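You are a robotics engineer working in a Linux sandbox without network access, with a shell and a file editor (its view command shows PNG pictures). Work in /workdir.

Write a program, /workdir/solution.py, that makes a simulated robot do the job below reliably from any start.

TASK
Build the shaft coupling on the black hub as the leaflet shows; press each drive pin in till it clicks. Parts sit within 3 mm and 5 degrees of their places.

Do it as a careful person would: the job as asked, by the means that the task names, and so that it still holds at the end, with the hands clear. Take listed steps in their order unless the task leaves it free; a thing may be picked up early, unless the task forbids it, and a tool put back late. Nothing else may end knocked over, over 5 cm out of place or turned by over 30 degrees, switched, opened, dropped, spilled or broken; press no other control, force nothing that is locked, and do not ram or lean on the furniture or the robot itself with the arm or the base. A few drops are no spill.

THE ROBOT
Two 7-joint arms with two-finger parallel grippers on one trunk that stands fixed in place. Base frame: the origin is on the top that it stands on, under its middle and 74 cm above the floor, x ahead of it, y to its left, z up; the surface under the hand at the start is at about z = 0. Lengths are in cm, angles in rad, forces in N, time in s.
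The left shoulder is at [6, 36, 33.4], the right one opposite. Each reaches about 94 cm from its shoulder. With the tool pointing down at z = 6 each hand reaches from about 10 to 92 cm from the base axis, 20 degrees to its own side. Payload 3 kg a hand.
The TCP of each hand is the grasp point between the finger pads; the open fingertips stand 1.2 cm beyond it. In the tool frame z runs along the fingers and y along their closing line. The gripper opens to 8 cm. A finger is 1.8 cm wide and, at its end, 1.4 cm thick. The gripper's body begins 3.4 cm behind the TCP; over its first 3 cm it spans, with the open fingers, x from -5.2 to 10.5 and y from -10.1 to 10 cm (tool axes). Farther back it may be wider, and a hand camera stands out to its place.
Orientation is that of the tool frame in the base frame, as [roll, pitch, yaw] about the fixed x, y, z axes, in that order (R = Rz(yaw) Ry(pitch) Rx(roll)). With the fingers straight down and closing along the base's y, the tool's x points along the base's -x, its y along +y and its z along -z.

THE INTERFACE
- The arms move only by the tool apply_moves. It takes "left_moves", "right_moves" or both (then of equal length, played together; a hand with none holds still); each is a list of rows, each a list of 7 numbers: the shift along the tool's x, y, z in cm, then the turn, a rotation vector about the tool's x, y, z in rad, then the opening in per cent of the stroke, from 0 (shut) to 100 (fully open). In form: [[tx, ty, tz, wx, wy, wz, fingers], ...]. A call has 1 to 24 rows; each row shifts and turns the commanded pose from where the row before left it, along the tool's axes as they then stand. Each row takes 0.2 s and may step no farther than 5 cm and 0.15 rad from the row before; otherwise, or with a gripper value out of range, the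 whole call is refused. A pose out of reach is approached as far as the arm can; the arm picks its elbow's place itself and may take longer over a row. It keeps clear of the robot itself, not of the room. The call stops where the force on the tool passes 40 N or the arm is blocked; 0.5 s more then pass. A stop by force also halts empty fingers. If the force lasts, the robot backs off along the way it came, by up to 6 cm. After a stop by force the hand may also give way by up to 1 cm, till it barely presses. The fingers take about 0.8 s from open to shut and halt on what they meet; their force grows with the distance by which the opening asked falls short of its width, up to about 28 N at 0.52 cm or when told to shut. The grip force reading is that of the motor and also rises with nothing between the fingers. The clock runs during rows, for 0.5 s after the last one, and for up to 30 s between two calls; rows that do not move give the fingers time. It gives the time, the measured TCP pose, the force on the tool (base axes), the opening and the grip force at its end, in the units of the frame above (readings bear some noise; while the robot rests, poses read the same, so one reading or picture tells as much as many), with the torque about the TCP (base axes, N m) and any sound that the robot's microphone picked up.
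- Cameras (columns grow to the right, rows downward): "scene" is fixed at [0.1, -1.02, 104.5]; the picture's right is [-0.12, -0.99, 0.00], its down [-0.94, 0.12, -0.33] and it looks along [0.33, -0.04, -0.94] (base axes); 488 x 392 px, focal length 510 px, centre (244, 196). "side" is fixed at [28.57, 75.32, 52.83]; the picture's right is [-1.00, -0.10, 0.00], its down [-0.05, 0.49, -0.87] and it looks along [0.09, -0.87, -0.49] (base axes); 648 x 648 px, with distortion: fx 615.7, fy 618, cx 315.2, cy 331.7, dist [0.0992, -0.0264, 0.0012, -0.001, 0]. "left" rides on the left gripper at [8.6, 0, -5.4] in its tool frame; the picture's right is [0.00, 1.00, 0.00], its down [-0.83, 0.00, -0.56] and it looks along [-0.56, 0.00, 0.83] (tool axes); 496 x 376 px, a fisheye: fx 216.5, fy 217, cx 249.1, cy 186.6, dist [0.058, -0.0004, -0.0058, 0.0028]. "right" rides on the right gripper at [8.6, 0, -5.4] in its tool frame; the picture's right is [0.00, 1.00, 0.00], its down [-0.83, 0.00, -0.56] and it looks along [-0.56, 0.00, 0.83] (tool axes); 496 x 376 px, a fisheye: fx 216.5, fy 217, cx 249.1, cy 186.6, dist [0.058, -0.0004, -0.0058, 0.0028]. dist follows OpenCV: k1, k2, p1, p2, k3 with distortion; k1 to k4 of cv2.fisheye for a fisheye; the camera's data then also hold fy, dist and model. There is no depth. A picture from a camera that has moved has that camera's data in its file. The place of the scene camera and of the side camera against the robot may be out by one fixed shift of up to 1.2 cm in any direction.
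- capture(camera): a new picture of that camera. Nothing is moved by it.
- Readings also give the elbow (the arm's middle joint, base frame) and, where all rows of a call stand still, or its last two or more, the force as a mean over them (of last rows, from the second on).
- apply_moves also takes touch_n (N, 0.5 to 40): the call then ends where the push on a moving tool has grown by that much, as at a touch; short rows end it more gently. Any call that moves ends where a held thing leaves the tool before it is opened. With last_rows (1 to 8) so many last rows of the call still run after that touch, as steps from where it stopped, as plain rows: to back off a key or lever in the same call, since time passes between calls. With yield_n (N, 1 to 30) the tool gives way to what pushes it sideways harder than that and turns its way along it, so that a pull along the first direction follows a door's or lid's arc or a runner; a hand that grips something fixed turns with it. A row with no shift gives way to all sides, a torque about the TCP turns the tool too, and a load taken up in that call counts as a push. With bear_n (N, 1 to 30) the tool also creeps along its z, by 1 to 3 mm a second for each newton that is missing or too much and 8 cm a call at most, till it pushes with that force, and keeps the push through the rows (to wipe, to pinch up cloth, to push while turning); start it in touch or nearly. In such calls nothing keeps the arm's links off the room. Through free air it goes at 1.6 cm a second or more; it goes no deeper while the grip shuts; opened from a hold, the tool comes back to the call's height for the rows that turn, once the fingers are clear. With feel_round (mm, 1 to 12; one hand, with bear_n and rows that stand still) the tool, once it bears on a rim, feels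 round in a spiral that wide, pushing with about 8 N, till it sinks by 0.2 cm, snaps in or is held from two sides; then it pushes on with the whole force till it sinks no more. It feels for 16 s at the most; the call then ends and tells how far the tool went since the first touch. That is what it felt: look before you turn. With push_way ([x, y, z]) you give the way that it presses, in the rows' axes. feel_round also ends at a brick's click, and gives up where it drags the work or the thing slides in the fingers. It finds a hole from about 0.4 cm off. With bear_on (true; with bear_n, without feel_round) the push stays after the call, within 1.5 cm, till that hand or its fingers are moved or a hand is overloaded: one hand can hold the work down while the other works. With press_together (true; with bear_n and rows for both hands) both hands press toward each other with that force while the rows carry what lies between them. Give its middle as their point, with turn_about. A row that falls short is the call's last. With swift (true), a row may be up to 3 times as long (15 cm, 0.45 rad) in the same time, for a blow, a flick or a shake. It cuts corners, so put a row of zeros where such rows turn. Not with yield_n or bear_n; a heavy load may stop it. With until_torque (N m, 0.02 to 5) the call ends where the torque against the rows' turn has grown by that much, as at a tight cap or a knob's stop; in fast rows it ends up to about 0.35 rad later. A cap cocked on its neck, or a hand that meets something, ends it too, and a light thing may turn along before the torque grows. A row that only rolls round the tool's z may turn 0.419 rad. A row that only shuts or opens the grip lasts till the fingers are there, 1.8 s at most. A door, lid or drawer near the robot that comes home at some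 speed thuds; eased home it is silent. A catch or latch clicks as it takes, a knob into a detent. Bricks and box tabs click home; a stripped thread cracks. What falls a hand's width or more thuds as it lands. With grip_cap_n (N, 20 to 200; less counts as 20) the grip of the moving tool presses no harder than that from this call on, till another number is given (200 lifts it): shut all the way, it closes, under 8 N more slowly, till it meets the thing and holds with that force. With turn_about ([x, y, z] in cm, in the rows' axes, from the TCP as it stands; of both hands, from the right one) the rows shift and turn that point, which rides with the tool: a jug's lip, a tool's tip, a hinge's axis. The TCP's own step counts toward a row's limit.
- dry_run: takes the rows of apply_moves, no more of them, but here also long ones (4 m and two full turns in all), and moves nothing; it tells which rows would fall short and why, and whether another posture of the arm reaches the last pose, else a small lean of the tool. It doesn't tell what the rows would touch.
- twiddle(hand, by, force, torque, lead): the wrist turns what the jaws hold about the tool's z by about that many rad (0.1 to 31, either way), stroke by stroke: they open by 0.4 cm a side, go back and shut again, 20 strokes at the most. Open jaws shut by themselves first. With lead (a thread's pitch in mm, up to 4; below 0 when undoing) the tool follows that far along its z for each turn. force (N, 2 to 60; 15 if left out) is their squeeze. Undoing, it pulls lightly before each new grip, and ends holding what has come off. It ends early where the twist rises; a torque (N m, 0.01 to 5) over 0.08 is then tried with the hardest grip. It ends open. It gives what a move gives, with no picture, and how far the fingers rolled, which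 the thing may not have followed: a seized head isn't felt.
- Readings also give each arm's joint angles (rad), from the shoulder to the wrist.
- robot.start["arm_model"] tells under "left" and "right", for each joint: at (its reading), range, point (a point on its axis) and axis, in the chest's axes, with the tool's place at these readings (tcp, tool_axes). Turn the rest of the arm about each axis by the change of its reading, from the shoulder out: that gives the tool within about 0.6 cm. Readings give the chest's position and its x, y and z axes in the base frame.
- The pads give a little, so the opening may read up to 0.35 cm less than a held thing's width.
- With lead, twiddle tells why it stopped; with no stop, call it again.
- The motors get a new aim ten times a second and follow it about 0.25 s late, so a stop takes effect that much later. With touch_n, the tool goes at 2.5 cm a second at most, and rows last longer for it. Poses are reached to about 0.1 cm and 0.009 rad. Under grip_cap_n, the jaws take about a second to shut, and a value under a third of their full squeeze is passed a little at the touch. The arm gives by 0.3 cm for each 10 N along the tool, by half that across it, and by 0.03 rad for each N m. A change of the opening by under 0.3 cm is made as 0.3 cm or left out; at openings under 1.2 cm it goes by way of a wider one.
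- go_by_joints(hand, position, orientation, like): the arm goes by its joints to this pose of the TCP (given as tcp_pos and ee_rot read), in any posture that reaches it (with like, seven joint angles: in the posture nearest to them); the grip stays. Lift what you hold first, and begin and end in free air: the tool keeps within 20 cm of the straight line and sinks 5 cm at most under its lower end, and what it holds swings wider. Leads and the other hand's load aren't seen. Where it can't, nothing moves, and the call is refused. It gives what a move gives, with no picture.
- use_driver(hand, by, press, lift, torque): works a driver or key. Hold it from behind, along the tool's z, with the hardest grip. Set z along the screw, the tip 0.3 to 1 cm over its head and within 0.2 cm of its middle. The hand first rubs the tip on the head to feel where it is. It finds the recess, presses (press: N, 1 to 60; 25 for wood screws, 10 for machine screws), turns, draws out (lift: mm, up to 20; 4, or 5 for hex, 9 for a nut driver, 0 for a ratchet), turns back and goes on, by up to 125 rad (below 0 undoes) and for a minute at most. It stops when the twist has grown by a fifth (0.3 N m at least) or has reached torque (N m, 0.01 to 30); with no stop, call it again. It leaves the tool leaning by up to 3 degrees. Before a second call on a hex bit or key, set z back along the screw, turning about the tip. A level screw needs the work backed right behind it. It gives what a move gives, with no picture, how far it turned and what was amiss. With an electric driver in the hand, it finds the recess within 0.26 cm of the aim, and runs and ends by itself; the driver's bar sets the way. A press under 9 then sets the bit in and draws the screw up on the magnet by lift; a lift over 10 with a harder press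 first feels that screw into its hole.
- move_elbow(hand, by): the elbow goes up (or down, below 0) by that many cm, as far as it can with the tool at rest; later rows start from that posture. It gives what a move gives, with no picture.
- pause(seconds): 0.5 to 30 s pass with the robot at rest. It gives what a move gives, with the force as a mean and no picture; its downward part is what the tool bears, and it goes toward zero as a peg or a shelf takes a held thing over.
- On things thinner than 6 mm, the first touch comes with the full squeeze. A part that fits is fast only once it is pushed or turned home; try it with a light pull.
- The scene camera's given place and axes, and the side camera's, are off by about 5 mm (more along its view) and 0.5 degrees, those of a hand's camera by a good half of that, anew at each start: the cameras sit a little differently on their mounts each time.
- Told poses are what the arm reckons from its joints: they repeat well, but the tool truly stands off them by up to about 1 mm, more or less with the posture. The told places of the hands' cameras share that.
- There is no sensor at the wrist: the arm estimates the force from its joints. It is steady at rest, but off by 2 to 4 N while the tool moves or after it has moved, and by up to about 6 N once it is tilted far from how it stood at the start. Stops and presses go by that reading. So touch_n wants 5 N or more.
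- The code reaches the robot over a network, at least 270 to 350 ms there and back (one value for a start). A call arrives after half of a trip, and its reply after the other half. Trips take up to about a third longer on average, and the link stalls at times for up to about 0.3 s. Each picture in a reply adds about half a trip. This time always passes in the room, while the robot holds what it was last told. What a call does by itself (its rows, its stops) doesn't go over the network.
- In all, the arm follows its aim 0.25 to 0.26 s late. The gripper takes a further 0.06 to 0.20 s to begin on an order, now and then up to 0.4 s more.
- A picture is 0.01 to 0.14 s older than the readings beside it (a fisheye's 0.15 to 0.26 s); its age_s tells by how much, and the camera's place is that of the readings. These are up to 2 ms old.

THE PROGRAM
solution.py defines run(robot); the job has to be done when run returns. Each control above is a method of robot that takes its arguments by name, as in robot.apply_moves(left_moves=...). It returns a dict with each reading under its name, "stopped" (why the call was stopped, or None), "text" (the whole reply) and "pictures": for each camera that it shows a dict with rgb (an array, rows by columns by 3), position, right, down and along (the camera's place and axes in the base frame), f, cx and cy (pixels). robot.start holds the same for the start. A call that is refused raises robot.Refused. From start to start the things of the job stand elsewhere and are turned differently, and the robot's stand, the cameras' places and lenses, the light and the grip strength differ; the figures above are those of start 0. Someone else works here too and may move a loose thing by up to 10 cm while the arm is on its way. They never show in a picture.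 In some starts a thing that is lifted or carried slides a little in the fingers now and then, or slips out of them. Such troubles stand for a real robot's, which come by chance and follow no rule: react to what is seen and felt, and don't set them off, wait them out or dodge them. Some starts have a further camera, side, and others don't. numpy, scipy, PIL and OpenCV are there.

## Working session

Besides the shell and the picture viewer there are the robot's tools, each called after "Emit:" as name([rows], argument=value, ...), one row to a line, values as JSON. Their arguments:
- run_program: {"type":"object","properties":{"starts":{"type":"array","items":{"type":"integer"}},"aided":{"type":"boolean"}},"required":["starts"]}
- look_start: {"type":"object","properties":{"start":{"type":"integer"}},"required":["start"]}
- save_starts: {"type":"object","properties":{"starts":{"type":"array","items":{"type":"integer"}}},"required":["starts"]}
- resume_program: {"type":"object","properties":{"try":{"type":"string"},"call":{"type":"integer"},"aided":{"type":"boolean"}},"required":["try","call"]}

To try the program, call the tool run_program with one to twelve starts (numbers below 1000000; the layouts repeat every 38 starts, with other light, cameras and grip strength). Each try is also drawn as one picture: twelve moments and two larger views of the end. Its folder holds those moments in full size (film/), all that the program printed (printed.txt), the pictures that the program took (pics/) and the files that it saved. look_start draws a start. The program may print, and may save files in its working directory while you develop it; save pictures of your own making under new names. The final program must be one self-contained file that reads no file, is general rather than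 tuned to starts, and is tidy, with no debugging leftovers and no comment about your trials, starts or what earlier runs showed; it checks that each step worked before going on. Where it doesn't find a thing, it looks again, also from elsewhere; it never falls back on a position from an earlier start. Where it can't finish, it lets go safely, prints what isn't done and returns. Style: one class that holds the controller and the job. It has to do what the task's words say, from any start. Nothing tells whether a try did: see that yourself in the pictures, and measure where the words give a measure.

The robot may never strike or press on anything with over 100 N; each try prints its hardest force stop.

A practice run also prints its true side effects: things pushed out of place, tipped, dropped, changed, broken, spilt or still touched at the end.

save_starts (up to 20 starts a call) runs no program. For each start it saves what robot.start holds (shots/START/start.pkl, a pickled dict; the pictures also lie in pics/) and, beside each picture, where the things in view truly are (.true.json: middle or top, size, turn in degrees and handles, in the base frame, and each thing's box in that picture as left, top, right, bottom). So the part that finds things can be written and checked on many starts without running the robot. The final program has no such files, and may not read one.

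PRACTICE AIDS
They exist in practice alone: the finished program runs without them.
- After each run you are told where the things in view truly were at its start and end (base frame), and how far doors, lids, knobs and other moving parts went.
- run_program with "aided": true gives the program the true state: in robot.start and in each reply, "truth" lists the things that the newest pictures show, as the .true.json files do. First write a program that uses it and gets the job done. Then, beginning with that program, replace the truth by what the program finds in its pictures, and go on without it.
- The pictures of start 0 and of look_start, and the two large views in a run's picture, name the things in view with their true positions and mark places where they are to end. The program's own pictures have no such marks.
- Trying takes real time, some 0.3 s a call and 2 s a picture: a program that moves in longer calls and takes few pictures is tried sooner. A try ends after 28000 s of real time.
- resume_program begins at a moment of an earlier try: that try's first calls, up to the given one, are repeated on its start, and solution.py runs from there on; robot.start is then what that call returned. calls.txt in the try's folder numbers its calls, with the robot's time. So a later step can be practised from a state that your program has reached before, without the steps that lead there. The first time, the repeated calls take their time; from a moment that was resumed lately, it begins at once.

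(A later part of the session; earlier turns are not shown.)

```bash
cd /workdir; cat src/a_vision.py; cat src/b_motion.py
```

```text
def corrected(view, fix):
    """The view with its camera shifted and turned by a small correction in the camera's own axes."""
    position, axes = view.told
    return changed(view, position=position + axes @ fix[:3], axes=axes @ Rotation.from_rotvec(fix[3:]).as_matrix())


def project(view, points):
    local = (points - view.position) @ view.axes
    off_axis = np.hypot(local[..., 0], local[..., 1]) + 1e-9
    angle = np.arctan2(off_axis, local[..., 2])
    radius = angle * np.polyval([*view.dist[::-1], 1], np.minimum(angle, 1.5) ** 2)
    return local[..., :2] * (radius / off_axis)[..., None] * view.focal + view.centre


def masked(view, *shapes):
    """The view with what the shapes (tool-frame balls) hide blanked out."""
    hidden = np.zeros(view.image.shape[:2], np.uint8)
    for balls in shapes:
        pixels = project(view, placed(balls, *view.tool)[:, :3])
        cv2.fillConvexPoly(hidden, cv2.convexHull(pixels.round().astype(np.int32)), 1)
    return changed(view, image=np.where(cv2.dilate(hidden, np.ones((3, 3)))[..., None], np.float32("nan"), view.image))


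def sample(view, pixels):
    """Red, green and blue at the pixels, as multiples of the table's; NaN where the view shows nothing."""
    pixels = np.asarray(pixels, np.float32)
    flat = pixels if pixels.ndim == 3 else pixels.reshape(1, -1, 2)
    values = cv2.remap(view.image, flat[..., 0], flat[..., 1], cv2.INTER_LINEAR, borderValue=(np.nan,) * 3)
    return np.moveaxis(values.reshape(pixels.shape[:-1] + (3,)), -1, 0)


def top_view(view, centre, half, z, cell):
    """A square of the level plane at height z: its points and which colours the view shows there."""
    x, y = (np.arange(max(c - half, low), max(min(c + half, high), low + 1), cell)
            for c, low, high in zip(centre, (TABLE.near, -TABLE.side), (TABLE.far, TABLE.side)))
    points = np.stack(np.meshgrid(x, y, [z], indexing="ij"), -1)[:, :, 0]
    return points, colours(view, points)


def colours(view, points):
    """Which materials show at the points, from colour ratios against the green top."""
    red, green, blue = sample(view, project(view, points))
    warm, cool, light = np.log(red / green), np.log(blue / green), np.log(green)
    grey = (warm > 0.09) & (warm < 0.36) & (cool > -0.02) & (warm + cool > 0.19)
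    return Record(shown=np.isfinite(green), table=(np.abs(warm) < 0.1) & (np.abs(cool) < 0.09) & (light > -2),
                  pale=grey & (light > -0.3), dark=grey & (cool > 0.1) & (light <= -0.3), buffer=warm > 0.75,
                  collar=(warm > 0.12) & (cool < -0.16) & (cool < -0.95 * warm),
                  wood=(warm > 0.25) & (warm < 0.8) & (cool < -0.3 * warm) & (cool > -0.95 * warm))


def stencil(cell, reach):
    steps = np.arange(-np.ceil(reach / cell), np.ceil(reach / cell) + 1) * cell
    return np.meshgrid(steps, steps, indexing="ij")


def share(mask, shape):
    """At every cell, the share of the stencil's shape that the mask fills."""
    return cv2.filter2D(mask.astype(np.float32), -1, shape.astype(np.float32) / shape.sum(), borderType=cv2.BORDER_CONSTANT)


def peaks(score, least, cells):
    """Cells where the score passes `least` and is the highest within so many cells, best first."""
    score = score.copy()
    while score.max() > least:
        i, j = np.unravel_index(score.argmax(), score.shape)
        yield i, j, float(score[i, j])
        cv2.circle(score, (int(j), int(i)), int(cells), -1.0, -1)


def largest_patch(mask, cells):
    """The largest connected part of a mask that is at least so many cells wide."""
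    wide = cv2.morphologyEx(mask.astype(np.uint8), cv2.MORPH_OPEN, np.ones((cells, cells)))
    labels = cv2.connectedComponents(wide)[1]
    return labels == 1 + np.bincount(labels.ravel(), minlength=2)[1:].argmax()


def outline(view, xy, radius, bottom, top, count=32):
    """The silhouette of an upright cylinder: its top rim on the far side, its foot on the near side."""
    points, outward = circle(at(xy), radius, count)
    points[:, 2] = np.where(((points - view.position) * outward).sum(1) > 0, top, bottom)
    return points, outward


def pin_outline(view, centre, way):
    """The bright part of a lying pin, `way` leading from its thick end to its thin one."""
    stations = np.r_[np.linspace(0.3, PIN_SHANK - 0.3, 7), np.linspace(PIN_SHANK + 0.3, PIN.height - 0.3, 4)]
    spine = centre + 0.12 * UP + np.outer(stations - PIN.height / 2, way)
    radii = np.where(stations < PIN_SHANK, PIN.radius, PIN_THIN)[:, None] * 0.88
    sight = centre - view.position
    across = np.cross(way, sight) / np.linalg.norm(np.cross(way, sight))
    points, outward = [spine + radii * across, spine - radii * across], [across + 0 * spine, -across + 0 * spine]
    angles = np.linspace(-0.7, 0.7, 5)[:, None]
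    for sign, radius in ((-1, PIN.radius - 0.1), (1, PIN_THIN - 0.1)):
        end = centre + sign * way * (PIN.height / 2 - 0.05)
        points.append(end + radius * (np.cos(angles) * UP + np.sin(angles) * np.cross(UP, way)))
        outward.append(sign * way + 0 * angles)
    return np.concatenate(points), np.concatenate(outward)


def box_outline(view, xy, yaw, half, top):
    """The silhouette of a box that stands on the table."""
    steps = np.array([-0.8, -0.6, -0.4, 0.4, 0.6, 0.8])
    local = np.array([(s, side, 0) for side in (-1, 1) for s in steps] + [(side, s, 0) for side in (-1, 1) for s in steps])
    points, outward = at(xy) + (local * at(half)) @ turn_z(yaw).T, np.trunc(local) @ turn_z(yaw).T
    points[:, 2] = np.where(((points - view.position) * outward).sum(1) > 0, top, 0)
    return points, outward


def ink(name, red, green, blue):
    """A quantity that is high on a material and low on what surrounds it."""
    if name == "grey":
        return np.clip(np.log(red * blue / green ** 2) / 0.36, 0, 1)
    if name == "wood":
        return np.clip(np.log(red / green) / 0.45, 0, 1)
    return {"light": green, "shade": -green, "buffer": red - green, "collar": (red + green) / 2 - blue}[name]


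def edge_near(view, points, outward, material, reach):
    """Where the ink falls off most steeply near each outline point."""
    pixels = project(view, points)
    ways = project(view, points + 0.02 * outward) - pixels
    ways /= np.linalg.norm(ways, axis=1, keepdims=True)
    steps = np.arange(-reach - 0.75, reach + 0.8, 0.25)
    profile = ink(material, *sample(view, pixels[:, None] + steps[:, None] * ways[:, None]))
    fall = np.nan_to_num(profile[:, :-6] - profile[:, 6:])
    best = fall[:, 1:-1].argmax(1) + 1
    before, peak, after = (fall[np.arange(len(best)), best + k] for k in (-1, 0, 1))
    offset = steps[best + 3] + 0.125 * np.clip((before - after) / np.minimum(before - 2 * peak + after, -1e-6), -1, 1)
    shown = np.isfinite(profile[:, np.abs(steps) < 2.3]).all(1)
    return Record(pixels=pixels + offset[:, None] * ways, ways=ways, shown=shown,
                  found=shown & (peak > 0.15) & (peak >= np.maximum(before, after)))


def fit_edges(model, guess, spread, reaches=(5, 3, 2, 2)):
    """Fits model(x) -> [(view, points, outward, material)] to the edges in the pictures.

    Returns x and how well it fits, from 0 to 1."""
    x = guess = np.array(guess, float)
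    for reach in reaches:
        edges = [edge_near(*outline, reach) for outline in model(x)]

        def misses(x):
            return np.concatenate([((project(view, points) - edge.pixels) * edge.ways).sum(1)[edge.found]
                                   for (view, points, _, _), edge in zip(model(x), edges)])

        x = least_squares(lambda x: np.r_[misses(x), 0.3 * (x - guess) / spread], x, x_scale=spread,
                          loss="cauchy", f_scale=reach / 4, max_nfev=12).x
    shown = np.concatenate([edge.shown for edge in edges])
    return x, np.exp(-misses(x) ** 2).sum() / max(shown.sum(), 0.4 * len(shown))

    # ------------------------------------------------------------------ kinematics

    def pose(self, hand):
        axes = Rotation.from_euler("xyz", self.reading[hand + "_ee_rot"]).as_matrix()
        return np.array(self.reading[hand + "_tcp_pos"], float), axes

    def joints(self, hand):
        return np.array(self.reading[hand + "_joint angles"], float)

    def forward(self, hand, joints):
        """TCP, tool axes and balls along the links, for one posture or a stack of them."""
        arm = self.arms[hand]
        q = np.moveaxis(np.asarray(joints) * arm.signs, -1, 0)
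        upper = turn_z(q[0]) @ turn_y(q[1]) @ turn_z(q[2])
        fore = upper @ turn_y(q[3])
        palm = fore @ turn_z(q[4]) @ turn_y(q[5])
        elbow = arm.shoulder + upper @ UPPER_ARM
        wrist = elbow + fore @ FOREARM
        centres = np.stack([(arm.shoulder + elbow) / 2] + [elbow + (wrist - elbow) * k / 4 for k in range(5)], -2)
        links = np.concatenate([centres, np.full(centres.shape[:-1] + (1,), 8.0)], -1)
        return wrist + palm @ HAND, palm @ turn_z(q[6]), links

    def postures(self, hand, position, axes):
        """The postures that reach a pose, found by sweeping the last joint."""
        arm = self.arms[hand]
        q7 = np.linspace(arm.low[6], arm.high[6], 96) * arm.signs[6]
        palm = axes @ turn_z(-q7)
        reach = position - palm @ HAND - arm.shoulder
        a, b = np.linalg.norm(UPPER_ARM), np.linalg.norm(FOREARM)
        with np.errstate(invalid="ignore"):
            q4 = (np.arctan2(UPPER_ARM[0], UPPER_ARM[2]) - np.arctan2(FOREARM[0], FOREARM[2])
                  + np.arccos(((reach ** 2).sum(-1) - a * a - b * b) / (2 * a * b)))
            seen = turn_y(-q4) @ UPPER_ARM + FOREARM
            u, v, w = np.einsum("nij,ni->jn", palm, reach)
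            spread = np.arccos(seen[:, 2] / np.hypot(u, w))
        found = []
        for flip in (1, -1):
            q6 = wrap(np.arctan2(-u, w) + flip * spread)
            q5 = wrap(np.arctan2(0, seen[:, 0]) - np.arctan2(v, u * np.cos(q6) + w * np.sin(q6)))
            upper = palm @ turn_y(-q6) @ turn_z(-q5) @ turn_y(-q4)
            for e in (1, -1):
                found.append(np.stack([np.arctan2(e * upper[:, 1, 2], e * upper[:, 0, 2]),
                                       e * np.arccos(np.clip(upper[:, 2, 2], -1, 1)),
                                       np.arctan2(e * upper[:, 2, 1], -e * upper[:, 2, 0]), q4, q5, q6, q7], -1))
        found = np.concatenate(found) * arm.signs
        return found[((found > arm.low + 0.08) & (found < arm.high - 0.08)).all(1)]

    def easiest(self, hand, position, axes, near=None):
        """The least strained posture for a pose and its strain, or (None, inf)."""
        arm = self.arms[hand]
        q = self.postures(hand, position, axes)
        if not len(q):
            return None, np.inf
        slack = np.minimum(q - arm.low, arm.high - q)
        strain = q[:, 2] ** 2 + 0.5 * q[:, 4] ** 2 + (np.maximum(0, 0.6 - slack) ** 2) @ [8, 8, 8, 4, 8, 8, 8]
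        best = (strain if near is None else strain + 5 * ((q - near) ** 2).sum(1)).argmin()
        return q[best], strain[best]

    # ------------------------------------------------------------------ obstacles

    def fixtures(self):
        """The robot's mast and arm bases, the wall, the leaflet and the rack."""
        blocks = [block((0, 0), 8, 5.3), block((-2.5, 0), 12.3, half=(9.6, 2.8), bottom=9.5),
                  block((1.7, 0), 100, 2.5, lean=-0.17), block((TABLE.far + 20, 0), 200, half=(20, 200)), self.leaflet]
        for arm in self.arms.values():
            blocks.append(block(arm.shoulder - [6, 0, 0], 14, 9, half=(4.8, 0)))
            blocks.append(block(arm.shoulder, 42, 8))
        return blocks + self.rack

    def site(self, index, hub=None):
        """Where one of the six holes, or the centre, of the hub lies."""
        hub = hub or self.hub
        return hub.xy + (index != CENTRE) * BOLT_RADIUS * heading(hub.yaw + index * SIXTH)[:2]

    def stack_blocks(self, stacks, hub=None):
        return [block(self.site(index, hub), PARTS[kind].seat + PARTS[kind].height, PARTS[kind].radius)
                for index, stack in enumerate(stacks) for kind in stack]

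    def part_blocks(self, part):
        shape = PARTS[part.kind]
        if part.kind == "pin":
            return [block(part.xy, 2 * PIN.radius, 0.2, (PIN.height / 2 - 0.2, PIN.radius - 0.2), part.yaw)]
        blocks = [block(part.xy, shape.height, shape.radius)]
        if part.kind in ("hub", "cover"):
            blocks.append(block(part.xy, SPIGOT_TOP if part.kind == "hub" else BOSS_TOP, shape.width / 2))
        return blocks

    def hub_blocks(self):
        return self.part_blocks(self.hub) + self.stack_blocks(self.stacks) if self.hub else []

    def obstacles(self, without=None):
        blocks = self.fixtures() + ([] if without is self.hub else self.hub_blocks())
        return blocks + [b for part in self.parts if part is not without for b in self.part_blocks(part)]

    def other_shoulder(self, hand):
        return block(self.arms[OTHER[hand]].shoulder, 42, 13.5, bottom=20)

    def other_arm(self, hand):
        position, axes, links = self.forward(OTHER[hand], self.joints(OTHER[hand]))
        balls = np.concatenate([links, placed(BODY[::3], position, axes), placed(BODY[-5:], position, axes)])
        return [self.other_shoulder(hand)] + [block(b, b[2] + b[3], b[3], bottom=b[2] - b[3]) for b in balls]

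    def tool_balls(self, hand):
        arm = self.arms[hand]
        return np.concatenate([BODY, finger_balls(arm.opening)] + ([load_balls(arm.load)] if arm.load else []))

    def costs(self, hand, positions, axes, fingers, blocks, rises=(0, 3, 6)):
        """How awkward it is to come straight down into each of the poses; inf where it cannot be done."""
        blocks = blocks + [self.other_shoulder(hand)]
        finger_gap = np.min([gaps(placed(fingers, positions + rise * UP, axes), blocks) for rise in rises[:2]], 0)
        body_gap = np.min([gaps(placed(BODY, positions + rise * UP, axes), blocks) for rise in rises], 0)
        body_gap = np.minimum(body_gap, gaps(placed(BODY, positions, axes), [TOP]))
        possible = (finger_gap > 0.12) & (body_gap > 0.5)
        for position, turned in self.arms[hand].bad_poses:
            possible &= (np.linalg.norm(positions - position, axis=1) > 7) | (np.abs(axes - turned).max((1, 2)) > 0.2)
        costs = np.where(possible, 3 * np.maximum(0, 1 - finger_gap) + np.maximum(0, 2 - body_gap), np.inf)
        for rise in {rises[0], rises[-1]}:
            chosen = np.flatnonzero(np.isfinite(costs))
            found = [self.easiest(hand, positions[k] + rise * UP, axes[k]) for k in chosen]
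            if found:
                links = self.forward(hand, [np.zeros(7) if q is None else q for q, _ in found])[2][:, 2:]
                strains = np.array([strain for _, strain in found])
                clear = gaps(links, self.fixtures() + blocks[-1:]) > 0.3
                costs[chosen] += np.where(clear & (strains < 6), strains / len({rises[0], rises[-1]}), np.inf)
        return costs

    # ------------------------------------------------------------------ motion

    def take_reply(self, hand, reply):
        """Keeps the readings; tells whether the hand got where it was sent."""
        arm = self.arms[hand]
        self.reading = reply
        self.clicked |= any(sound in reply["text"] for sound in ("snap", "click"))
        arm.parked = False
        if "out of reach" in reply["text"]:
            arm.bad_poses.append(arm.aim)
            arm.aim = self.pose(hand)
            raise RuntimeError(f"the {hand} arm falls short of its goal")
        if reply["stopped"]:
            arm.aim = self.pose(hand)
        if arm.load and reply[hand + "_width"] < arm.load.grasp.width - 1.0 or "left the tool" in str(reply["stopped"]):
            kind, arm.load = arm.load and arm.load.kind, None
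            raise RuntimeError(f"the {kind} slipped out of the {hand} hand")
        return not reply["stopped"]

    def move(self, hand, position=None, axes=None, step=4.0, rest=0, **options):
        """Straight line to a pose; tells whether it ran through."""
        arm = self.arms[hand]
        start, turned = arm.aim
        position = start if position is None else np.asarray(position, float)
        axes = turned if axes is None else axes
        turn = Rotation.from_matrix(turned.T @ axes).as_rotvec()
        count = int(np.ceil(max(np.linalg.norm(position - start) / step, np.linalg.norm(turn) / 0.12, 1e-6)))
        fingers = 100 * arm.opening / STROKE
        rows = []
        for _ in range(count):
            rows.append([*(turned.T @ (position - start) / count).tolist(), *(turn / count).tolist(), fingers])
            turned = turned @ Rotation.from_rotvec(turn / count).as_matrix()
        rows += [[0, 0, 0, 0, 0, 0, fingers]] * rest
        arm.aim = position, axes
        for first in range(0, len(rows), 24):
            if not self.take_reply(hand, self.robot.apply_moves(**{hand + "_moves": rows[first:first + 24]}, **options)):
                return False
        if "bear_n" in options:
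            arm.aim = self.pose(hand)
        return True

    def rise_to(self, hand, z):
        position = self.arms[hand].aim[0]
        if position[2] < z and not self.move(hand, at(position, z), step=2.5):
            raise RuntimeError(f"the {hand} hand is caught on something")

    def set_fingers(self, hand, opening, **options):
        self.arms[hand].opening = float(np.clip(opening, 0, STROKE))
        self.move(hand, **options)
        return self.reading[hand + "_width"]

    def way_is_clear(self, hand, postures, blocks):
        path = np.concatenate([np.linspace(a, b, int(np.abs(b - a).max() / 0.05) + 3)
                               for a, b in zip(postures, postures[1:])])
        position, axes, links = self.forward(hand, path)
        gap = np.minimum(gaps(placed(self.tool_balls(hand), position, axes), blocks), gaps(links[:, 2:], blocks))
        from_start, from_goal = (np.linalg.norm(position - position[k], axis=1) for k in (0, -1))
        wanted = np.minimum(3.0, np.minimum(gap[0] + 0.15 * from_start, gap[-1] + 0.15 * from_goal) - 0.3)
        return (gap >= wanted).all()

    def follow(self, hand, start, goal):
        """One leg by the joints. A leg that the robot refuses is halved, or if short, made in a straight line."""
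        position, axes, _ = self.forward(hand, goal)
        try:
            reply = self.robot.go_by_joints(hand=hand, position=position.tolist(), like=goal.tolist(),
                                            orientation=Rotation.from_matrix(axes).as_euler("xyz").tolist())
        except self.robot.Refused:
            if np.abs(goal - start).max() > 0.6 or np.linalg.norm(position - self.pose(hand)[0]) > 14:
                self.follow(hand, start, (start + goal) / 2)
                self.follow(hand, (start + goal) / 2, goal)
                return
            arrived = self.move(hand, position, axes, step=2.5)
        else:
            self.arms[hand].aim = position, axes
            arrived = self.take_reply(hand, reply)
        if not arrived:
            raise RuntimeError(f"the {hand} arm was stopped on its way: {self.reading['stopped']}")

    def travel(self, hand, position, axes, alone=True):
        """Through free air to a pose, over higher points if the direct way is not clear."""
        arm = self.arms[hand]
        if alone:
            self.park(OTHER[hand])
        start, here = self.joints(hand), self.pose(hand)
        goal, _ = self.easiest(hand, position, axes)
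        blocks = self.obstacles() + self.other_arm(hand) + [TOP]
        high_point, _ = self.easiest(hand, at((38, arm.shoulder[1] / 2), 40), downward(np.pi))
        arm.bad_poses.append((position, axes))
        for lift_here, lift_there, detour in ((0, 0, 0), (0, 6, 0), (6, 6, 0), (0, 14, 0), (14, 0, 0), (14, 14, 0),
                                              (0, 0, 1), (25, 25, 0), (14, 14, 1), (25, 25, 1)) * (goal is not None):
            route = [start]
            if lift_here:
                route.append(self.easiest(hand, here[0] + lift_here * UP, here[1], start)[0])
            if detour:
                route.append(high_point)
            if lift_there:
                route.append(self.easiest(hand, position + lift_there * UP, axes, goal)[0])
            route = [q for q in route if q is not None] + [goal]
            if self.way_is_clear(hand, route, blocks):
                for a, b in zip(route, route[1:]):
                    self.follow(hand, a, b)
                arm.bad_poses.pop()
                return
        raise RuntimeError(f"the {hand} arm finds no way to {np.round(position)}")

    def park(self, hand):
        arm = self.arms[hand]
        if not arm.parked:
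            side = np.sign(arm.shoulder[1])
            self.travel(hand, at(arm.shoulder + [34, 18 * side, 0], 42), downward(np.pi + 0.3 * side), alone=False)
            arm.parked = True
```

```bash
cd /workdir; cat src/c_see.py src/d_survey.py
```

```text
    # ------------------------------------------------------------------ seeing

    def view_of(self, hand, picture):
        """A hand camera's picture with the hand blanked out; `bare` still shows what the hand holds."""
        arm = self.arms[hand]
        rgb = cv2.GaussianBlur(picture["rgb"].astype(np.float32), (0, 0), 0.6) + 4
        green = (rgb[..., 1] > 1.05 * np.maximum(rgb[..., 0], rgb[..., 2])) & (rgb[..., 1] > 30)
        if green.sum() > 3000:
            arm.table_colour = np.median(rgb[green], 0)
        axes = Rotation.from_matrix(np.transpose([picture[k] for k in ("right", "down", "along")])).as_matrix()
        view = Record(hand=hand, tool=self.pose(hand), told=(np.array(picture["position"], float), axes),
                      dist=np.array(picture["dist"]), image=(rgb / arm.table_colour).astype(np.float32),
                      focal=np.array([picture["f"], picture["fy"]]), centre=np.array([picture["cx"], picture["cy"]]))
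        palm = np.array([[x, y, z, 0] for x, z in ((2.6, -3.2), (4, -6)) for y in np.linspace(-11, 11, 7)])
        opening = self.reading[hand + "_width"]
        bare = masked(corrected(view, arm.lens_fix), palm, finger_balls(opening, [-1]), finger_balls(opening, [1]))
        return changed(masked(bare, load_balls(arm.load)) if arm.load else bare, bare=bare)

    def look(self, hand):
        return self.view_of(hand, self.robot.capture(camera=hand)["pictures"][hand])

    def look_at(self, hands, target, distance, tilt=0.0, azimuth=None):
        """Takes a picture of a point from above, as nearly from the wanted pose as the arms allow."""
        azimuths = AZIMUTHS + (azimuth or 0.0)
        held = [self.arms[hand].load.kind for hand in hands if self.arms[hand].load]
        for more_tilt, farther in ((0, 1), (0, 1.3), (0.3, 1.1), (0.3, 1.5), (0.6, 1.2), (0.6, 1.7), (-0.4, 1.5)):
            axes = downward(azimuths, tilt + more_tilt)
            aim = 0.0 if "cover" in held else np.clip(tilt + more_tilt, 0.22, 0.6)
            positions = target - axes @ (LENS + distance * farther * np.array([-np.sin(aim), 0, np.cos(aim)]))
            options = []
            for hand in hands:
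                costs = self.costs(hand, positions, axes, self.tool_balls(hand)[len(BODY):] + [0, 0, 0, 1],
                                   self.obstacles(), rises=(0,))
                costs += (azimuth is not None) * 8 * np.abs(wrap(AZIMUTHS))
                options += [(cost + apart(self.arms[hand].shoulder, target) / 20, hand, k)
                            for k, cost in enumerate(costs) if np.isfinite(cost)]
            for _, hand, k in sorted(options)[:1]:
                self.travel(hand, positions[k], axes[k])
                return self.look(hand)
        raise RuntimeError(f"no hand can look at {np.round(target)}")

    def spot_discs(self, view, kind):
        """The black hub or the cover in a view, as a list of at most one part."""
        cell = 0.25
        points, seen = top_view(view, view.position, 1.1 * view.position[2] + 8, PARTS[kind].height, cell)
        mask = seen.dark if kind == "hub" else seen.pale
        r = np.hypot(*stencil(cell, 8.6))
        around = (r > 7.5) & (r < 8.5)
        score = (share(mask, ((r > 6.1) & (r < 6.7)) | ((r > 2.4) & (r < 3.1))) - share(mask, around)
                 - (share(seen.table, around) < 0.4))
        for i, j, _ in peaks(score, 0.55, 40):
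            angles = np.arange(120) * np.pi / 60
            rings = points[i, j] + np.multiply.outer(BOLT_RADIUS + np.linspace(-0.7, 0.7, 5), heading(angles))
            found = colours(view, rings)
            holes = found.shown & ~(found.dark if kind == "hub" else found.pale)
            sixfold = (holes * np.exp(6j * angles)).mean()
            if abs(sixfold) > 0.06:
                return [Record(kind=kind, xy=points[i, j, :2], yaw=np.angle(sixfold) / 6)]
        return []

    def spot_parts(self, view):
        """The loose parts that a view shows on the table."""
        cell = 0.125
        points, seen = top_view(view, view.position, 1.1 * view.position[2] + 3, 0.8, cell)
        x, y = stencil(cell, 3.4)
        r = np.hypot(x, y)
        parts = self.spot_discs(view, "cover")
        for kind, mask, margin in (("spacer", seen.pale, 0.5), ("collar", seen.collar, 0.45), ("buffer", seen.buffer, 0.8)):
            ring = PARTS[kind]
            wall = (r > ring.bore + 0.1) & (r < ring.radius - 0.05)
            around = (r > ring.radius + margin) & (r < ring.radius + margin + 0.5)
            score = share(mask, wall) - share(mask, around) - (share(seen.table, around) < 0.4)
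            if kind == "spacer":
                score -= share(mask, r < 0.8)
            parts += [Record(kind=kind, xy=points[i, j, :2], yaw=0.0) for i, j, _ in peaks(score, 0.6, 2.2 / cell)]
        scores, yaws = [], np.arange(12) * np.pi / 12
        for yaw in yaws:
            along, across = np.abs(x * np.cos(yaw) + y * np.sin(yaw)), np.abs(y * np.cos(yaw) - x * np.sin(yaw))
            outside = np.maximum(along - PIN.height / 2, across - 0.6)
            scores.append(share(seen.pale, outside < -0.05) - share(seen.pale, (outside > 0.25) & (outside < 0.8)))
        score = np.max(scores, 0) - (share(seen.table, (r > 2.4) & (r < 3.2)) < 0.4)
        for i, j, _ in peaks(score, 0.6, 1.5 / cell):
            pin = Record(kind="pin", xy=points[i, j, :2], yaw=yaws[np.argmax([s[i, j] for s in scores])])
            spine = points[i, j] + np.outer(np.linspace(-2, 2, 9), heading(pin.yaw))
            beside = [colours(view, spine + side * heading(pin.yaw + np.pi / 2)).pale.mean() for side in (-1.3, 1.3)]
            beyond = colours(view, points[i, j] + np.outer([-3.1, 3.1], heading(pin.yaw))).pale
            taken = any(gaps(np.r_[pin.xy, 0.5, 0][None], self.part_blocks(p)) < 0.4 for p in parts)
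            if max(beside) < 0.5 and not beyond.all() and not taken:
                parts.append(pin)
        parts = [p for p in parts if p.kind == "cover" or self.in_sight(view, p.xy)]
        return [p for p in (self.measure([view], p) for p in parts) if p.fit > 0.5]

    def in_sight(self, view, xy, z=0.8):
        """Whether a place on the table shows in the view, not too slantwise and not hidden."""
        point = at(xy, z)
        sight = view.position - point
        if apart(view.position, xy) > 1.25 * sight[2] or abs(xy[1]) > TABLE.side - 2:
            return False
        ray = point + np.outer(np.arange(0, 1, 0.5 / np.linalg.norm(sight)), sight)
        return (colours(view, circle(point, 2.0, 12)[0]).shown.all()
                and gaps(np.c_[ray, np.zeros(len(ray))], self.fixtures() + self.hub_blocks()) > -0.1)

    def note(self, view):
        """Brings the list of loose parts up to date with a view."""
        seen, kept = self.spot_parts(view), []
        for old in self.parts:
            new = self.nearest(seen, old.kind, old.xy, 1.8)
            if new:
                seen = [part for part in seen if part is not new]
                if old.kind == "cover":
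                    new.yaw = old.yaw + wrap(new.yaw - old.yaw, SIXTH)
                if new.range < old.range + 8:
                    vars(old).update(vars(new))
            patch = np.concatenate([circle(at(old.xy, 0.6), r * PARTS[old.kind].radius, 12)[0] for r in (0.5, 0.9)])
            bare = self.in_sight(view, old.xy) and colours(view, patch).table.mean() > 0.85
            replaced = any(apart(p.xy, old.xy) < (1.2 if p.kind != old.kind else 2 * PARTS[p.kind].radius - 0.5) for p in seen)
            if new or not (bare or replaced):
                kept.append(old)
        self.parts = kept + seen

    @staticmethod
    def nearest(parts, kind, xy, within):
        near = [part for part in parts if part.kind == kind and apart(part.xy, xy) < within]
        return min(near, key=lambda part: apart(part.xy, xy), default=None)

    def part_outlines(self, view, kind, xy, yaw, rise=0.0):
        shape = PARTS[kind]
        if kind == "pin":
            return [(view, *pin_outline(view, at(xy, PIN.radius + rise), heading(yaw)), "grey")]
        if kind == "hub":
            outlines = [(view, *outline(view, xy, 6.66, rise + FACE - 0.4, rise + FACE, 48), "grey")]
            for index in HOLES:
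                outlines += self.stack_outlines(view, self.site(index, Record(xy=xy, yaw=yaw)), self.stacks[index], rise)
            return outlines + self.part_outlines(view, "spacer", xy, 0, rise + FACE)[:len(self.stacks[CENTRE])]
        if kind == "cover":
            outlines = [(view, *outline(view, xy, shape.radius, rise, rise + shape.height, 48), "grey")]
            for index in HOLES:
                centre = at(self.site(index, Record(xy=xy, yaw=yaw)), rise + shape.height)
                outlines.append((view, *circle(centre, COVER_HOLE, 16), "shade"))
            return outlines
        if kind == "buffer":
            return [(view, *outline(view, xy, shape.radius, rise, rise + shape.height), "buffer")]
        top, material = at(xy, rise + shape.height), "light" if kind == "spacer" else kind
        bore, outward = circle(top, shape.bore + 0.03, 16)
        return [(view, *circle(top, shape.radius - 0.03), material), (view, bore, -outward, material)]

    def stack_outlines(self, view, xy, stack, rise):
        """The edges of one of the hub's holes with what has been fitted there."""
        rim = at(xy, rise + FACE + 0.1)
        if not stack:
            return [(view, *circle(rim, 0.875, 16), "light"), (view, *circle(rim, 0.553, 16), "shade")]
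        top = (view, *circle(at(xy, rise + PIN_TOP - 0.08), PIN.radius - 0.03, 16), "light")
        near_side = heading(np.arctan2(*(view.position - rim)[1::-1]) + np.linspace(-1.6, 1.6, 10))
        if stack[-1] == "buffer":
            return self.part_outlines(view, "buffer", xy, 0, rise + PARTS["buffer"].seat)
        if stack[-1] == "collar":
            collar = PARTS["collar"]
            return [top, (view, at(xy, rise + FACE + collar.height) + (collar.radius - 0.03) * near_side, near_side, "collar")]
        return [top, (view, rim + 0.875 * near_side, near_side, "light")]

    def measure(self, views, part):
        """The part fitted to its edges in the views, and how far it lies off the reckoned height where they tell."""
        fits = []
        large = part.kind in ("hub", "cover")
        for yaw in (part.yaw, part.yaw + np.pi)[:1 + (part.kind == "pin" and len(views) == 1)]:
            fits.append(fit_edges(lambda x: [o for v in views for o in self.part_outlines(v, part.kind, x[:2], *x[2:])],
                                  [*part.xy, yaw, 0], [0.5, 0.5, 0.2, 0.15 if len(views) > 1 or large else 0.001],
                                  (7, 4, 2.5, 2) if large else (4, 2.5, 2)))
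        x, fit = max(fits, key=lambda f: f[1])
        return changed(part, xy=x[:2], yaw=x[2], rise=x[3], fit=fit, range=np.linalg.norm(views[0].position - at(x)))

    def measure_load(self, view):
        """How the part in a hand sits against where it is thought to be, in its own axes: shift, turn and fit."""
        load = self.arms[view.hand].load
        base, axes = view.tool[0] + view.tool[1] @ load.base, view.tool[1] @ load.axes
        own = changed(view.bare, position=axes.T @ (view.position - base), axes=axes.T @ view.axes)
        x, fit = fit_edges(lambda x: self.part_outlines(own, load.kind, x[:2], x[3], x[2]), np.zeros(4),
                           [0.1, 0.1, 0.2, 0.03], (8, 5, 3, 2))
        return x[:3], x[3], fit

    def shows_fitted(self, view, kind, index):
        """Whether the view shows the top of a part where it is once fitted."""
        shape = PARTS[kind]
        radius = {"pin": 0.3, "cover": 2.75}.get(kind) or (shape.radius + shape.bore) / 2
        top = at(self.site(index), self.hub.rise + shape.seat + shape.height)
        seen = colours(view, circle(top, radius)[0])
        found = getattr(seen, kind, seen.pale)
        return found.sum() / max(seen.shown.sum(), 1)

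    # ------------------------------------------------------------------ the lie of the table

    def sweep(self, spots, height, enough=lambda: False):
        views = []
        for spot in spots:
            try:
                views.append(self.look_at(OTHER, at(spot), height, tilt=0.55))
            except RuntimeError:
                continue
            if self.hub:
                self.note(views[-1])
            if enough():
                break
        return views

    def survey(self):
        """Finds the hub, the fixtures and the parts, and calibrates both cameras on the hub."""
        for hand in OTHER:
            self.rise_to(hand, 40)
        views = self.sweep(SURVEY, 40)
        self.find_fixtures(views)
        self.find_hub(views)
        for view in views:
            self.note(view)
        for hand in OTHER:
            self.calibrate(hand)
        self.parts = []
        views = [corrected(view, self.arms[view.hand].lens_fix) for view in views]
        self.find_fixtures(views)
        for view in views:
            self.note(view)

    def find_fixtures(self, views):
        """The leaflet is the large patch where no view shows the table; the rack is the wood."""
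        cell = 0.25
        grids = [[top_view(view, (0, 0), 100, z, cell) for view in views] for z in (0, RACK_TOP)]
        points = grids[0][0][0][..., :2]
        covered = ~np.any([seen.table for _, seen in grids[0]], 0)
        wood = np.sum([seen.wood for _, seen in grids[1]], 0) > 0.5 * np.sum([seen.shown for _, seen in grids[1]], 0)
        rack = largest_patch(wood & (points[..., 0] < 50), 3)
        if rack.sum() * cell ** 2 > 30:
            centre, sides, angle = cv2.minAreaRect(points[rack].astype(np.float32))
            near = [view for view in views if apart(view.position, centre) < 35]
            x, _ = fit_edges(lambda x: [(v, *box_outline(v, x[:2], x[2], x[3:], RACK_TOP), "wood") for v in near or views],
                             [*centre, np.radians(angle + 90 * (sides[0] > sides[1])), *(np.sort(sides) / 2 - 0.3)],
                             [0.5, 0.5, 0.1, 0.5, 0.5], (8, 5, 3, 2))
            self.rack = [block(x[:2], RACK_TOP, half=x[3:], yaw=x[2]), block(x[:2], 0.8, half=(0.9, x[4] + 1.9), yaw=x[2])]
        for view in views:
            for cover in self.spot_discs(view, "cover"):
                covered &= np.linalg.norm(points - cover.xy, axis=-1) > PARTS["cover"].radius + 0.5
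        leaflet = largest_patch(covered & (np.abs(points[..., 0] - 58) < 14) & (np.abs(points[..., 1]) < 55), 25)
        if leaflet.sum() * cell ** 2 > 100:
            (front, right), left = points[leaflet].min(0), points[leaflet][:, 1].max()
            self.leaflet = block((front + 19.5, (left + right) / 2), LEAFLET_TOP, half=(20, (left - right) / 2 + 0.5),
                                 lean=LEAFLET_LEAN)

    def find_hub(self, views):
        """Takes the hub from the view that shows it best; looks again from other places if none does."""
        for spots in ([], SURVEY, SEARCH):
            views = views + self.sweep(spots, 36)
            found = [self.measure([view], hub) for view in views for hub in self.spot_discs(view, "hub")]
            found = [hub for hub in found if hub.fit > 0.35]
            if found:
                hub = min(found, key=lambda hub: hub.range)
                self.hub = changed(hub, yaw=self.hub.yaw + wrap(hub.yaw - self.hub.yaw, SIXTH)) if self.hub else hub
                return
        raise RuntimeError("the black hub is nowhere to be seen")

    def look_at_hub(self, hand, azimuth=None, distance=15, tilt=0.0):
        """Measures the hub afresh with one hand's camera, and follows it if it has been moved."""
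        for _ in range(4):
            view = self.look_at([hand], at(self.hub.xy, FACE), distance, tilt, azimuth)
            guesses = [self.hub] + [changed(hub, yaw=self.hub.yaw + wrap(hub.yaw - self.hub.yaw, SIXTH))
                                    for hub in self.spot_discs(view, "hub") if apart(hub.xy, self.hub.xy) > 0.3]
            hub = max((self.measure([view], guess) for guess in guesses), key=lambda hub: hub.fit)
            if hub.fit < 0.4:
                self.find_hub([self.look_at([hand], at(self.hub.xy), 36, 0.55)])
                continue
            moved, self.hub = apart(hub.xy, self.hub.xy), hub
            if moved < 1.0:
                return view
        raise RuntimeError("the black hub cannot be made out")

    def calibrate(self, hand):
        """Finds how the camera truly sits on its hand, from pictures of the hub from several sides."""
        for _ in range(3):
            views = [self.look_at_hub(hand, distance=24, tilt=0.5)]
            first = azimuth_of(views[0].tool[1])
            views += [self.look_at_hub(hand, first + turn, distance) for turn, distance in ((1.4, 16), (0, 14), (-1.4, 16))]
            x, fit = fit_edges(lambda x: [o for v in views for o in self.part_outlines(corrected(v, x[4:]), "hub", x[:2], *x[2:4])],
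                               [*self.hub.xy, self.hub.yaw, 0, *np.zeros(6)],
                               [0.5, 0.5, 0.1, 0.03, 0.3, 0.3, 0.3, 0.005, 0.005, 0.005], (8, 5, 3, 2, 2))
            if fit > 0.7:
                self.arms[hand].lens_fix = x[4:]
                self.hub = changed(self.hub, xy=x[:2], yaw=x[2], rise=x[3])
                return
        raise RuntimeError(f"the {hand} camera cannot be calibrated")
```

```bash
cd /workdir; cat src/e_plan.py src/f_handle.py src/g_job.py
```

```text
    # ------------------------------------------------------------------ planning

    @staticmethod
    def grasp_pose(part, grasp):
        """Where the tool holds a lying part. A grasp's turn and offset count from the part's own axes."""
        return at(part.xy) + turn_z(part.yaw) @ grasp.offset, downward(part.yaw + grasp.turn, grasp.tilt)

    def grasp_costs(self, hand, part, grasps, blocks=None):
        """The costs of grasps that share one opening."""
        positions, axes = map(np.array, zip(*(self.grasp_pose(part, grasp) for grasp in grasps)))
        return self.costs(hand, positions, axes, finger_balls(grasps[0].opening), blocks or self.obstacles(part))

    def best_grasp(self, hand, part, tilts=(0.0,), any_way=False, blocks=None):
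        """The best grasp by a hand, or None. Unless any way will do, a pin is taken so that it can be handed over."""
        shape = PARTS[part.kind]
        if part.kind != "pin":
            families = [(shape.width, AZIMUTHS, [(0, 0)], shape.grip)]
        elif not any_way:
            families = [(shape.width, [0.0], [(0.4, 0)], 1.35)]
        else:
            families = [(shape.width, [0.0, np.pi], [(-0.6, 0), (0.5, 0), (-1.6, 0), (-2.3, 0)], 1.35),
                        (shape.height, [-np.pi / 2, np.pi / 2], [(0, 0), (0, -0.55), (0, 0.55)], 1.35)]
        best = None
        for (width, turns, offsets, height), play in product(families, (1.5, 0.7)):
            grasps = [Record(hand=hand, turn=turn, tilt=tilt, width=width, opening=width + play,
                             offset=at(offset, max(height, 0.15 + TIP * np.cos(tilt) + 0.7 * abs(np.sin(tilt)))))
                      for turn, tilt, offset in product(turns, tilts, offsets)]
            for grasp, cost in zip(grasps, self.grasp_costs(hand, part, grasps, blocks)):
                grasp.cost = cost + 4 * abs(grasp.tilt) + 1.5 * (play < 1) + 0.5 * np.hypot(*grasp.offset[:2])
                if grasp.cost < (best.cost if best else np.inf):
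                    best = grasp
        return best

    def best_seat(self, hand, kind, index, azimuths=AZIMUTHS, hub=None):
        """The cost and the azimuth of the best way for a hand to put a part in its place on the hub."""
        shape, hub = PARTS[kind], hub or self.hub
        before = STEPS[:STEPS.index((kind, index))]
        stacks = [[k for k, i in before if i == site != index] for site in range(CENTRE + 1)]
        azimuths = hub.yaw + azimuths
        positions = np.tile(at(self.site(index, hub), shape.seat + shape.grip), (len(azimuths), 1))
        blocks = self.fixtures() + self.stack_blocks(stacks, hub) + self.part_blocks(hub)[1:] * (index != CENTRE)
        costs = self.costs(hand, positions, downward(azimuths), finger_balls(shape.width + 0.6), blocks)
        if index != CENTRE:
            costs += 0.3 * np.cos(azimuths - hub.yaw - index * SIXTH) + 0.3
        return costs.min(), azimuths[costs.argmin()]

    def direct_grasp(self, part, seat_costs):
        """The best grasp from which the part can go straight to its place, or None."""
        options = []
        for hand in OTHER:
            seat_cost = seat_costs[OTHER[hand] if part.kind == "pin" else hand]
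            grasp = self.best_grasp(hand, part) if np.isfinite(seat_cost) else None
            if grasp:
                options.append((grasp.cost + seat_cost + 0.7 * self.arms[hand].parked, hand, grasp))
        return min(options)[2] if options else None

    def any_grasp(self, part, blocks=None):
        for tilts in ((0.0, 0.25, -0.25), (0.5, -0.45, 0.75, 0.95)):
            grasps = list(filter(None, (self.best_grasp(hand, part, tilts, True, blocks) for hand in OTHER)))
            if grasps:
                return min(grasps, key=lambda grasp: grasp.cost)
        return None

    @staticmethod
    def span(part):
        """How far a lying part reaches from its middle."""
        return PIN.height / 2 if part.kind == "pin" else PARTS[part.kind].radius

    def free_spots(self, part, keep_out=()):
        """Places where a part could lie with room around it, the best first."""
        spots = np.array(list(product(np.arange(16, 60, 2.0), np.arange(-40, 41, 2.0))))
        balls = np.c_[spots, np.full(len(spots), 0.5), np.full(len(spots), self.span(part))][:, None]
        wide = [block(self.hub.xy, 5, 11), *keep_out, self.leaflet + np.array([-5] + [0] * 8)]
        room = gaps(balls, self.obstacles(part) + wide)
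        merit = np.minimum(room, 4.5) - 0.08 * np.hypot(spots[:, 0] - 38, spots[:, 1])
        return [spots[k] for k in np.argsort(-merit) if room[k] > 1.5]

    def hub_place(self):
        """The nearest place for the hub at which the hands can reach all of it."""
        def workable(xy):
            hub = changed(self.hub, xy=xy)
            return all(any(self.best_seat(hand, kind, index, hub=hub)[0] < 8 for hand in OTHER)
                       for kind, index in STEPS if kind in ("collar", "cover"))

        if workable(self.hub.xy):
            return self.hub.xy
        for distance, way in product(np.arange(3, 16, 1.5), (0, -0.6, 0.6, -1.2, 1.2)):
            xy = self.hub.xy + distance * heading(way)[:2]
            if gaps(np.r_[xy, 1, PARTS["hub"].radius][None], self.fixtures()) > 1.5 and workable(xy):
                return xy
        return self.hub.xy

    # ------------------------------------------------------------------ handling

    def lower(self, hand, position, slow_for, axes=None, force=10.0, step=0.18):
        """Down to a position under force guard, slowly at the end; tells whether it got there untouched."""
        return (self.move(hand, position + slow_for * UP, axes, step=0.5, touch_n=10.0)
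                and self.move(hand, position, step=step, touch_n=force))

    def close_on(self, hand, kind, width):
        """Grips a part, a rubber buffer only so hard that it stays round."""
        if kind == "buffer":
            self.set_fingers(hand, width + 0.15, rest=1)
        held = self.set_fingers(hand, width - 0.5 if kind == "buffer" else 0, rest=1)
        if abs(held - width + 0.15) > 0.3 or self.reading[hand + "_grip_force"] < 3:
            self.release(hand, width + 1.0)
            raise RuntimeError(f"the {hand} hand has not got hold of the {kind}")

    def release(self, hand, opening):
        self.arms[hand].load = None
        self.set_fingers(hand, opening, rest=2)

    def grip(self, part, grasp):
        """From above a part down around it and shut."""
        hand = grasp.hand
        position, axes = self.grasp_pose(part, grasp)
        position += np.clip(part.rise, -0.05, 0.15) * UP
        self.arms[hand].opening = grasp.opening
        if not self.lower(hand, position, 0.5, axes=axes, step=0.25) and self.pose(hand)[0][2] > position[2] + 0.3:
            raise RuntimeError(f"the fingers met something beside the {part.kind}")
        self.close_on(hand, part.kind, grasp.width)

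    def pick(self, part, grasp):
        """Checks from two places that a part lies still, grips it and lifts it. False if it lay otherwise."""
        hand, yaw = grasp.hand, part.yaw
        first = self.look_at([hand], at(part.xy, 0.8), 13 + 2 * PARTS[part.kind].radius, azimuth=yaw + grasp.turn)
        self.note(first)
        if (not any(part is known for known in self.parts) or abs(wrap(part.yaw - yaw)) > 1
                or np.isinf(self.grasp_costs(hand, part, [grasp])[0])):
            return False
        position, axes = self.grasp_pose(part, grasp)
        self.travel(hand, position + 5.5 * UP, axes)
        second = self.look(hand)
        again = self.measure([second], part)
        if again.fit < 0.3 or apart(again.xy, part.xy) > 0.4:
            self.note(second)
            return False
        vars(part).update(vars(self.measure([first, second], part)))
        self.grip(part, grasp)
        position, axes = self.pose(hand)
        base, turned = at(part.xy, part.rise), turn_z(part.yaw)
        base -= axes[:, 1] * (axes[:, 1] @ (base - position))
        if part.kind == "pin":
            base, turned = base + turned @ [PIN.height / 2, 0, PIN.radius], turned @ turn_y(-np.pi / 2)
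        self.arms[hand].load = Record(kind=part.kind, base=axes.T @ (base - position), axes=axes.T @ turned, grasp=grasp)
        self.parts = [known for known in self.parts if known is not part]
        self.rise_to(hand, position[2] + 7)
        return True

    def put_down(self, hand, wanted=lambda part: True, keep_out=()):
        """Lays what a hand holds on a free spot, if possible one that is as wanted."""
        load = self.arms[hand].load
        grasp = changed(load.grasp, opening=load.grasp.width + 1.0)
        for attempt in range(3):
            part = Record(kind=load.kind, range=99.0)
            choice = None
            for xy in self.free_spots(part, keep_out)[:60:3]:
                turns = AZIMUTHS[::2]
                laid = [changed(part, xy=xy, yaw=yaw) for yaw in turns]
                positions, axes = map(np.array, zip(*(self.grasp_pose(p, grasp) for p in laid)))
                costs = self.costs(hand, positions, axes, finger_balls(grasp.opening), self.obstacles())
                options = [laid[k] for k in np.argsort(costs) if np.isfinite(costs[k])]
                good = next((p for p in options if wanted(p)), None)
                choice = good or choice or next(iter(options), None)
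                if good:
                    break
            if choice is None:
                break
            self.note(self.look_at([hand], at(choice.xy), 16, azimuth=choice.yaw + grasp.turn))
            if np.isfinite(self.grasp_costs(hand, choice, [grasp])[0]) and gaps(
                    np.r_[choice.xy, 0.5, self.span(choice)][None], self.obstacles()) > 1.0:
                position, axes = self.grasp_pose(choice, grasp)
                self.travel(hand, position + 6 * UP, axes)
                self.lower(hand, position - 0.05 * UP, 1.2, force=7.0)
                self.release(hand, grasp.opening)
                self.rise_to(hand, position[2] + 7)
                self.parts.append(choice)
                return
        raise RuntimeError(f"there is no free spot for the {load.kind}")

    def hand_over(self, giver):
        """The other hand takes the pin by its thick end, so that it points along the fingers."""
        taker = OTHER[giver]
        side = np.sign(self.arms[giver].shoulder[1])
        position, axes = at((42, -15 * side), 18), downward(side * (np.pi / 2 + 0.1), -0.35)
        load = self.arms[giver].load
        taking = axes @ np.array([[0, 0, 1], [0, -1, 0], [1, 0, 0]])
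        thick_end = position + axes @ (load.base - [PIN.height, 0, 0])
        grip = thick_end + (PIN.height - PIN.grip) * taking[:, 2]
        self.travel(giver, position, axes)
        self.travel(taker, grip - 7 * taking[:, 2], taking, alone=False)
        try:
            self.arms[taker].opening = PIN.width + 1.5
            if not self.move(taker, grip, step=0.45, touch_n=10.0):
                raise RuntimeError("the taking hand bumped against the pin")
            self.close_on(taker, "pin", PIN.width)
            self.release(giver, PIN.width + 1.5)
            slanted = Record(hand=taker, turn=0.0, tilt=1.0, width=PIN.width, offset=np.array([-1.4, 0, 2.8]))
            self.arms[taker].load = Record(kind="pin", base=PIN.grip * UP, axes=downward(0.0), grasp=slanted)
        finally:
            leaving = giver if self.arms[taker].load else taker
            self.move(leaving, self.arms[leaving].aim[0] - 9 * self.arms[leaving].aim[1][:, 2], step=2.5)
        return taker

    def seat(self, hand, index):
        """Puts what a hand holds in its place on the hub and makes sure by touch and sight that it is home."""
        load = self.arms[hand].load
        kind, shape = load.kind, PARTS[load.kind]
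        turns = np.arange(6) * SIXTH + load.grasp.turn if kind == "cover" else AZIMUTHS
        cost, azimuth = self.best_seat(hand, kind, index, turns)
        if np.isinf(cost):
            raise RuntimeError(f"the {hand} hand cannot reach the {kind}'s place")
        turn = azimuth - self.hub.yaw
        view = self.look_at_hub(hand, azimuth, 17 if kind == "cover" else 15)
        if kind != "pin":
            shift, twist, fit = self.measure_load(view)
            self.robot.note("INHAND", kind, np.round(load.base, 2), np.round(load.axes @ shift, 2), round(twist, 3), round(fit, 2))
            if kind == "cover":
                load.base, turn = load.base + load.axes @ shift, turn - twist
        axes = downward(self.hub.yaw + turn)
        home = at(self.site(index), shape.seat + self.hub.rise) - axes @ load.base
        clear = home + (PIN_TOP + 1.5 - shape.seat) * UP
        entry = {"spacer": SPIGOT_TOP, "pin": FACE}.get(kind, PIN_TOP) - shape.seat
        self.travel(hand, clear, axes)
        self.clicked = False
        self.lower(hand, home + (0.6 if kind == "pin" else -0.2) * UP, entry + (0 if kind == "pin" else 0.7), force=8.0)
        short = self.pose(hand)[0][2] - home[2]
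        self.robot.note("SHORT", kind, index, self.clicked, np.round(self.pose(hand)[0] - home, 2))
        if short > (0.9 if kind == "pin" else 0.4):
            self.move(hand, rest=4, bear_n=12.0, feel_round=4.0)
        if kind == "pin" and self.pose(hand)[0][2] - home[2] < 0.9:
            self.move(hand, at(self.arms[hand].aim[0], home[2] - 0.9), step=0.13, touch_n=30.0)
        short = self.pose(hand)[0][2] - home[2]
        if not (self.clicked if kind == "pin" else short < 0.4):
            self.rise_to(hand, clear[2])
            raise RuntimeError(f"the {kind} does not go home")
        self.release(hand, shape.width + 0.6)
        self.rise_to(hand, PIN_TOP + 3.5 + 3 * (kind == "cover"))
        self.stacks[index].append(kind)
        if kind == "cover":
            view = self.look_at([hand], at(self.hub.xy, FACE), 18, azimuth=azimuth)
        else:
            view = self.look_at_hub(hand, azimuth)
        self.robot.note("SHOWS", kind, index, round(short, 2), [[round(self.shows_fitted(view, k, i), 1) for i in range(7) if (k, i) in STEPS] for k in PARTS if k != "hub"])

    # ------------------------------------------------------------------ the job

    def loose(self, kind):
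        """The loose parts of a kind, those near the hub first; searches the table if none is known."""
        def known():
            return sorted((part for part in self.parts if part.kind == kind), key=lambda part: apart(part.xy, self.hub.xy))

        for spots, height in ((SURVEY, 40), (SEARCH, 32)):
            if not known():
                self.sweep(spots, height, known)
        if not known():
            raise RuntimeError(f"no {kind} is to be seen")
        return known()

    def set_aside(self, parts, wanted=lambda part: True, keep_out=()):
        """One try at laying the first of the parts that a hand can get at on a free spot."""
        for part in parts:
            grasp = self.any_grasp(part)
            if grasp:
                if self.pick(part, grasp):
                    self.put_down(grasp.hand, wanted, keep_out)
                return
        raise RuntimeError(f"no hand can get at the {parts[0].kind}")

    def place_hub(self):
        """One try at bringing the hub where the hands reach all of it; tells whether it is there."""
        goal = self.hub_place()
        if apart(goal, self.hub.xy) < 1:
            return True
        way = [block(xy, FACE, PARTS["hub"].radius + 1.5) for xy in np.linspace(self.hub.xy, goal, 5)]
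        in_the_way = [part for part in self.parts if gaps(np.r_[part.xy, 1, self.span(part)][None], way) < 0]
        if in_the_way:
            self.set_aside(in_the_way, keep_out=[block(goal, FACE, 11)] + way)
            return False
        grasp = self.any_grasp(self.hub, self.obstacles(self.hub) + self.part_blocks(self.hub)[:1])
        if not grasp:
            return True
        hand = grasp.hand
        self.look_at_hub(hand, self.hub.yaw + grasp.turn)
        position, axes = self.grasp_pose(self.hub, grasp)
        self.travel(hand, position + 5.5 * UP, axes)
        self.grip(self.hub, grasp)
        position, by = self.arms[hand].aim[0], at(goal - self.hub.xy)
        try:
            for waypoint in (position + 0.6 * UP, position + 0.6 * UP + by, position + by):
                self.move(hand, waypoint, step=0.4)
        finally:
            self.hub.xy = self.hub.xy + (self.pose(hand)[0] - position)[:2]
            self.release(hand, grasp.opening)
        self.rise_to(hand, 11)
        self.look_at_hub(hand, self.hub.yaw + grasp.turn)
        return False

    def fit(self, kind, index):
        """One try at fitting a part; tells whether it is fitted. A part that lies badly is only laid better."""
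        seat_costs = {hand: self.best_seat(hand, kind, index)[0] for hand in OTHER}
        parts = self.loose(kind)
        for part in parts:
            grasp = self.direct_grasp(part, seat_costs)
            if grasp:
                if self.pick(part, grasp):
                    self.seat(self.hand_over(grasp.hand) if kind == "pin" else grasp.hand, index)
                return kind in self.stacks[index]
        self.set_aside(parts, lambda laid: self.direct_grasp(laid, seat_costs))
        return False

    def recover(self):
        for hand, arm in self.arms.items():
            self.rise_to(hand, 11)
            if arm.load:
                self.put_down(hand)

    def persist(self, step, *arguments):
        for _ in range(10):
            try:
                if step(*arguments):
                    return
            except RuntimeError as trouble:
                print(trouble)
                self.robot.note("TROUBLE", trouble)
                self.recover()
        raise RuntimeError("gave up after ten tries")

    def build(self):
        if not self.hub:
            self.survey()
        self.persist(self.place_hub)
        for kind, index in STEPS:
            if kind not in self.stacks[index]:
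                self.persist(self.fit, kind, index)
        for hand in OTHER:
            self.park(hand)
```

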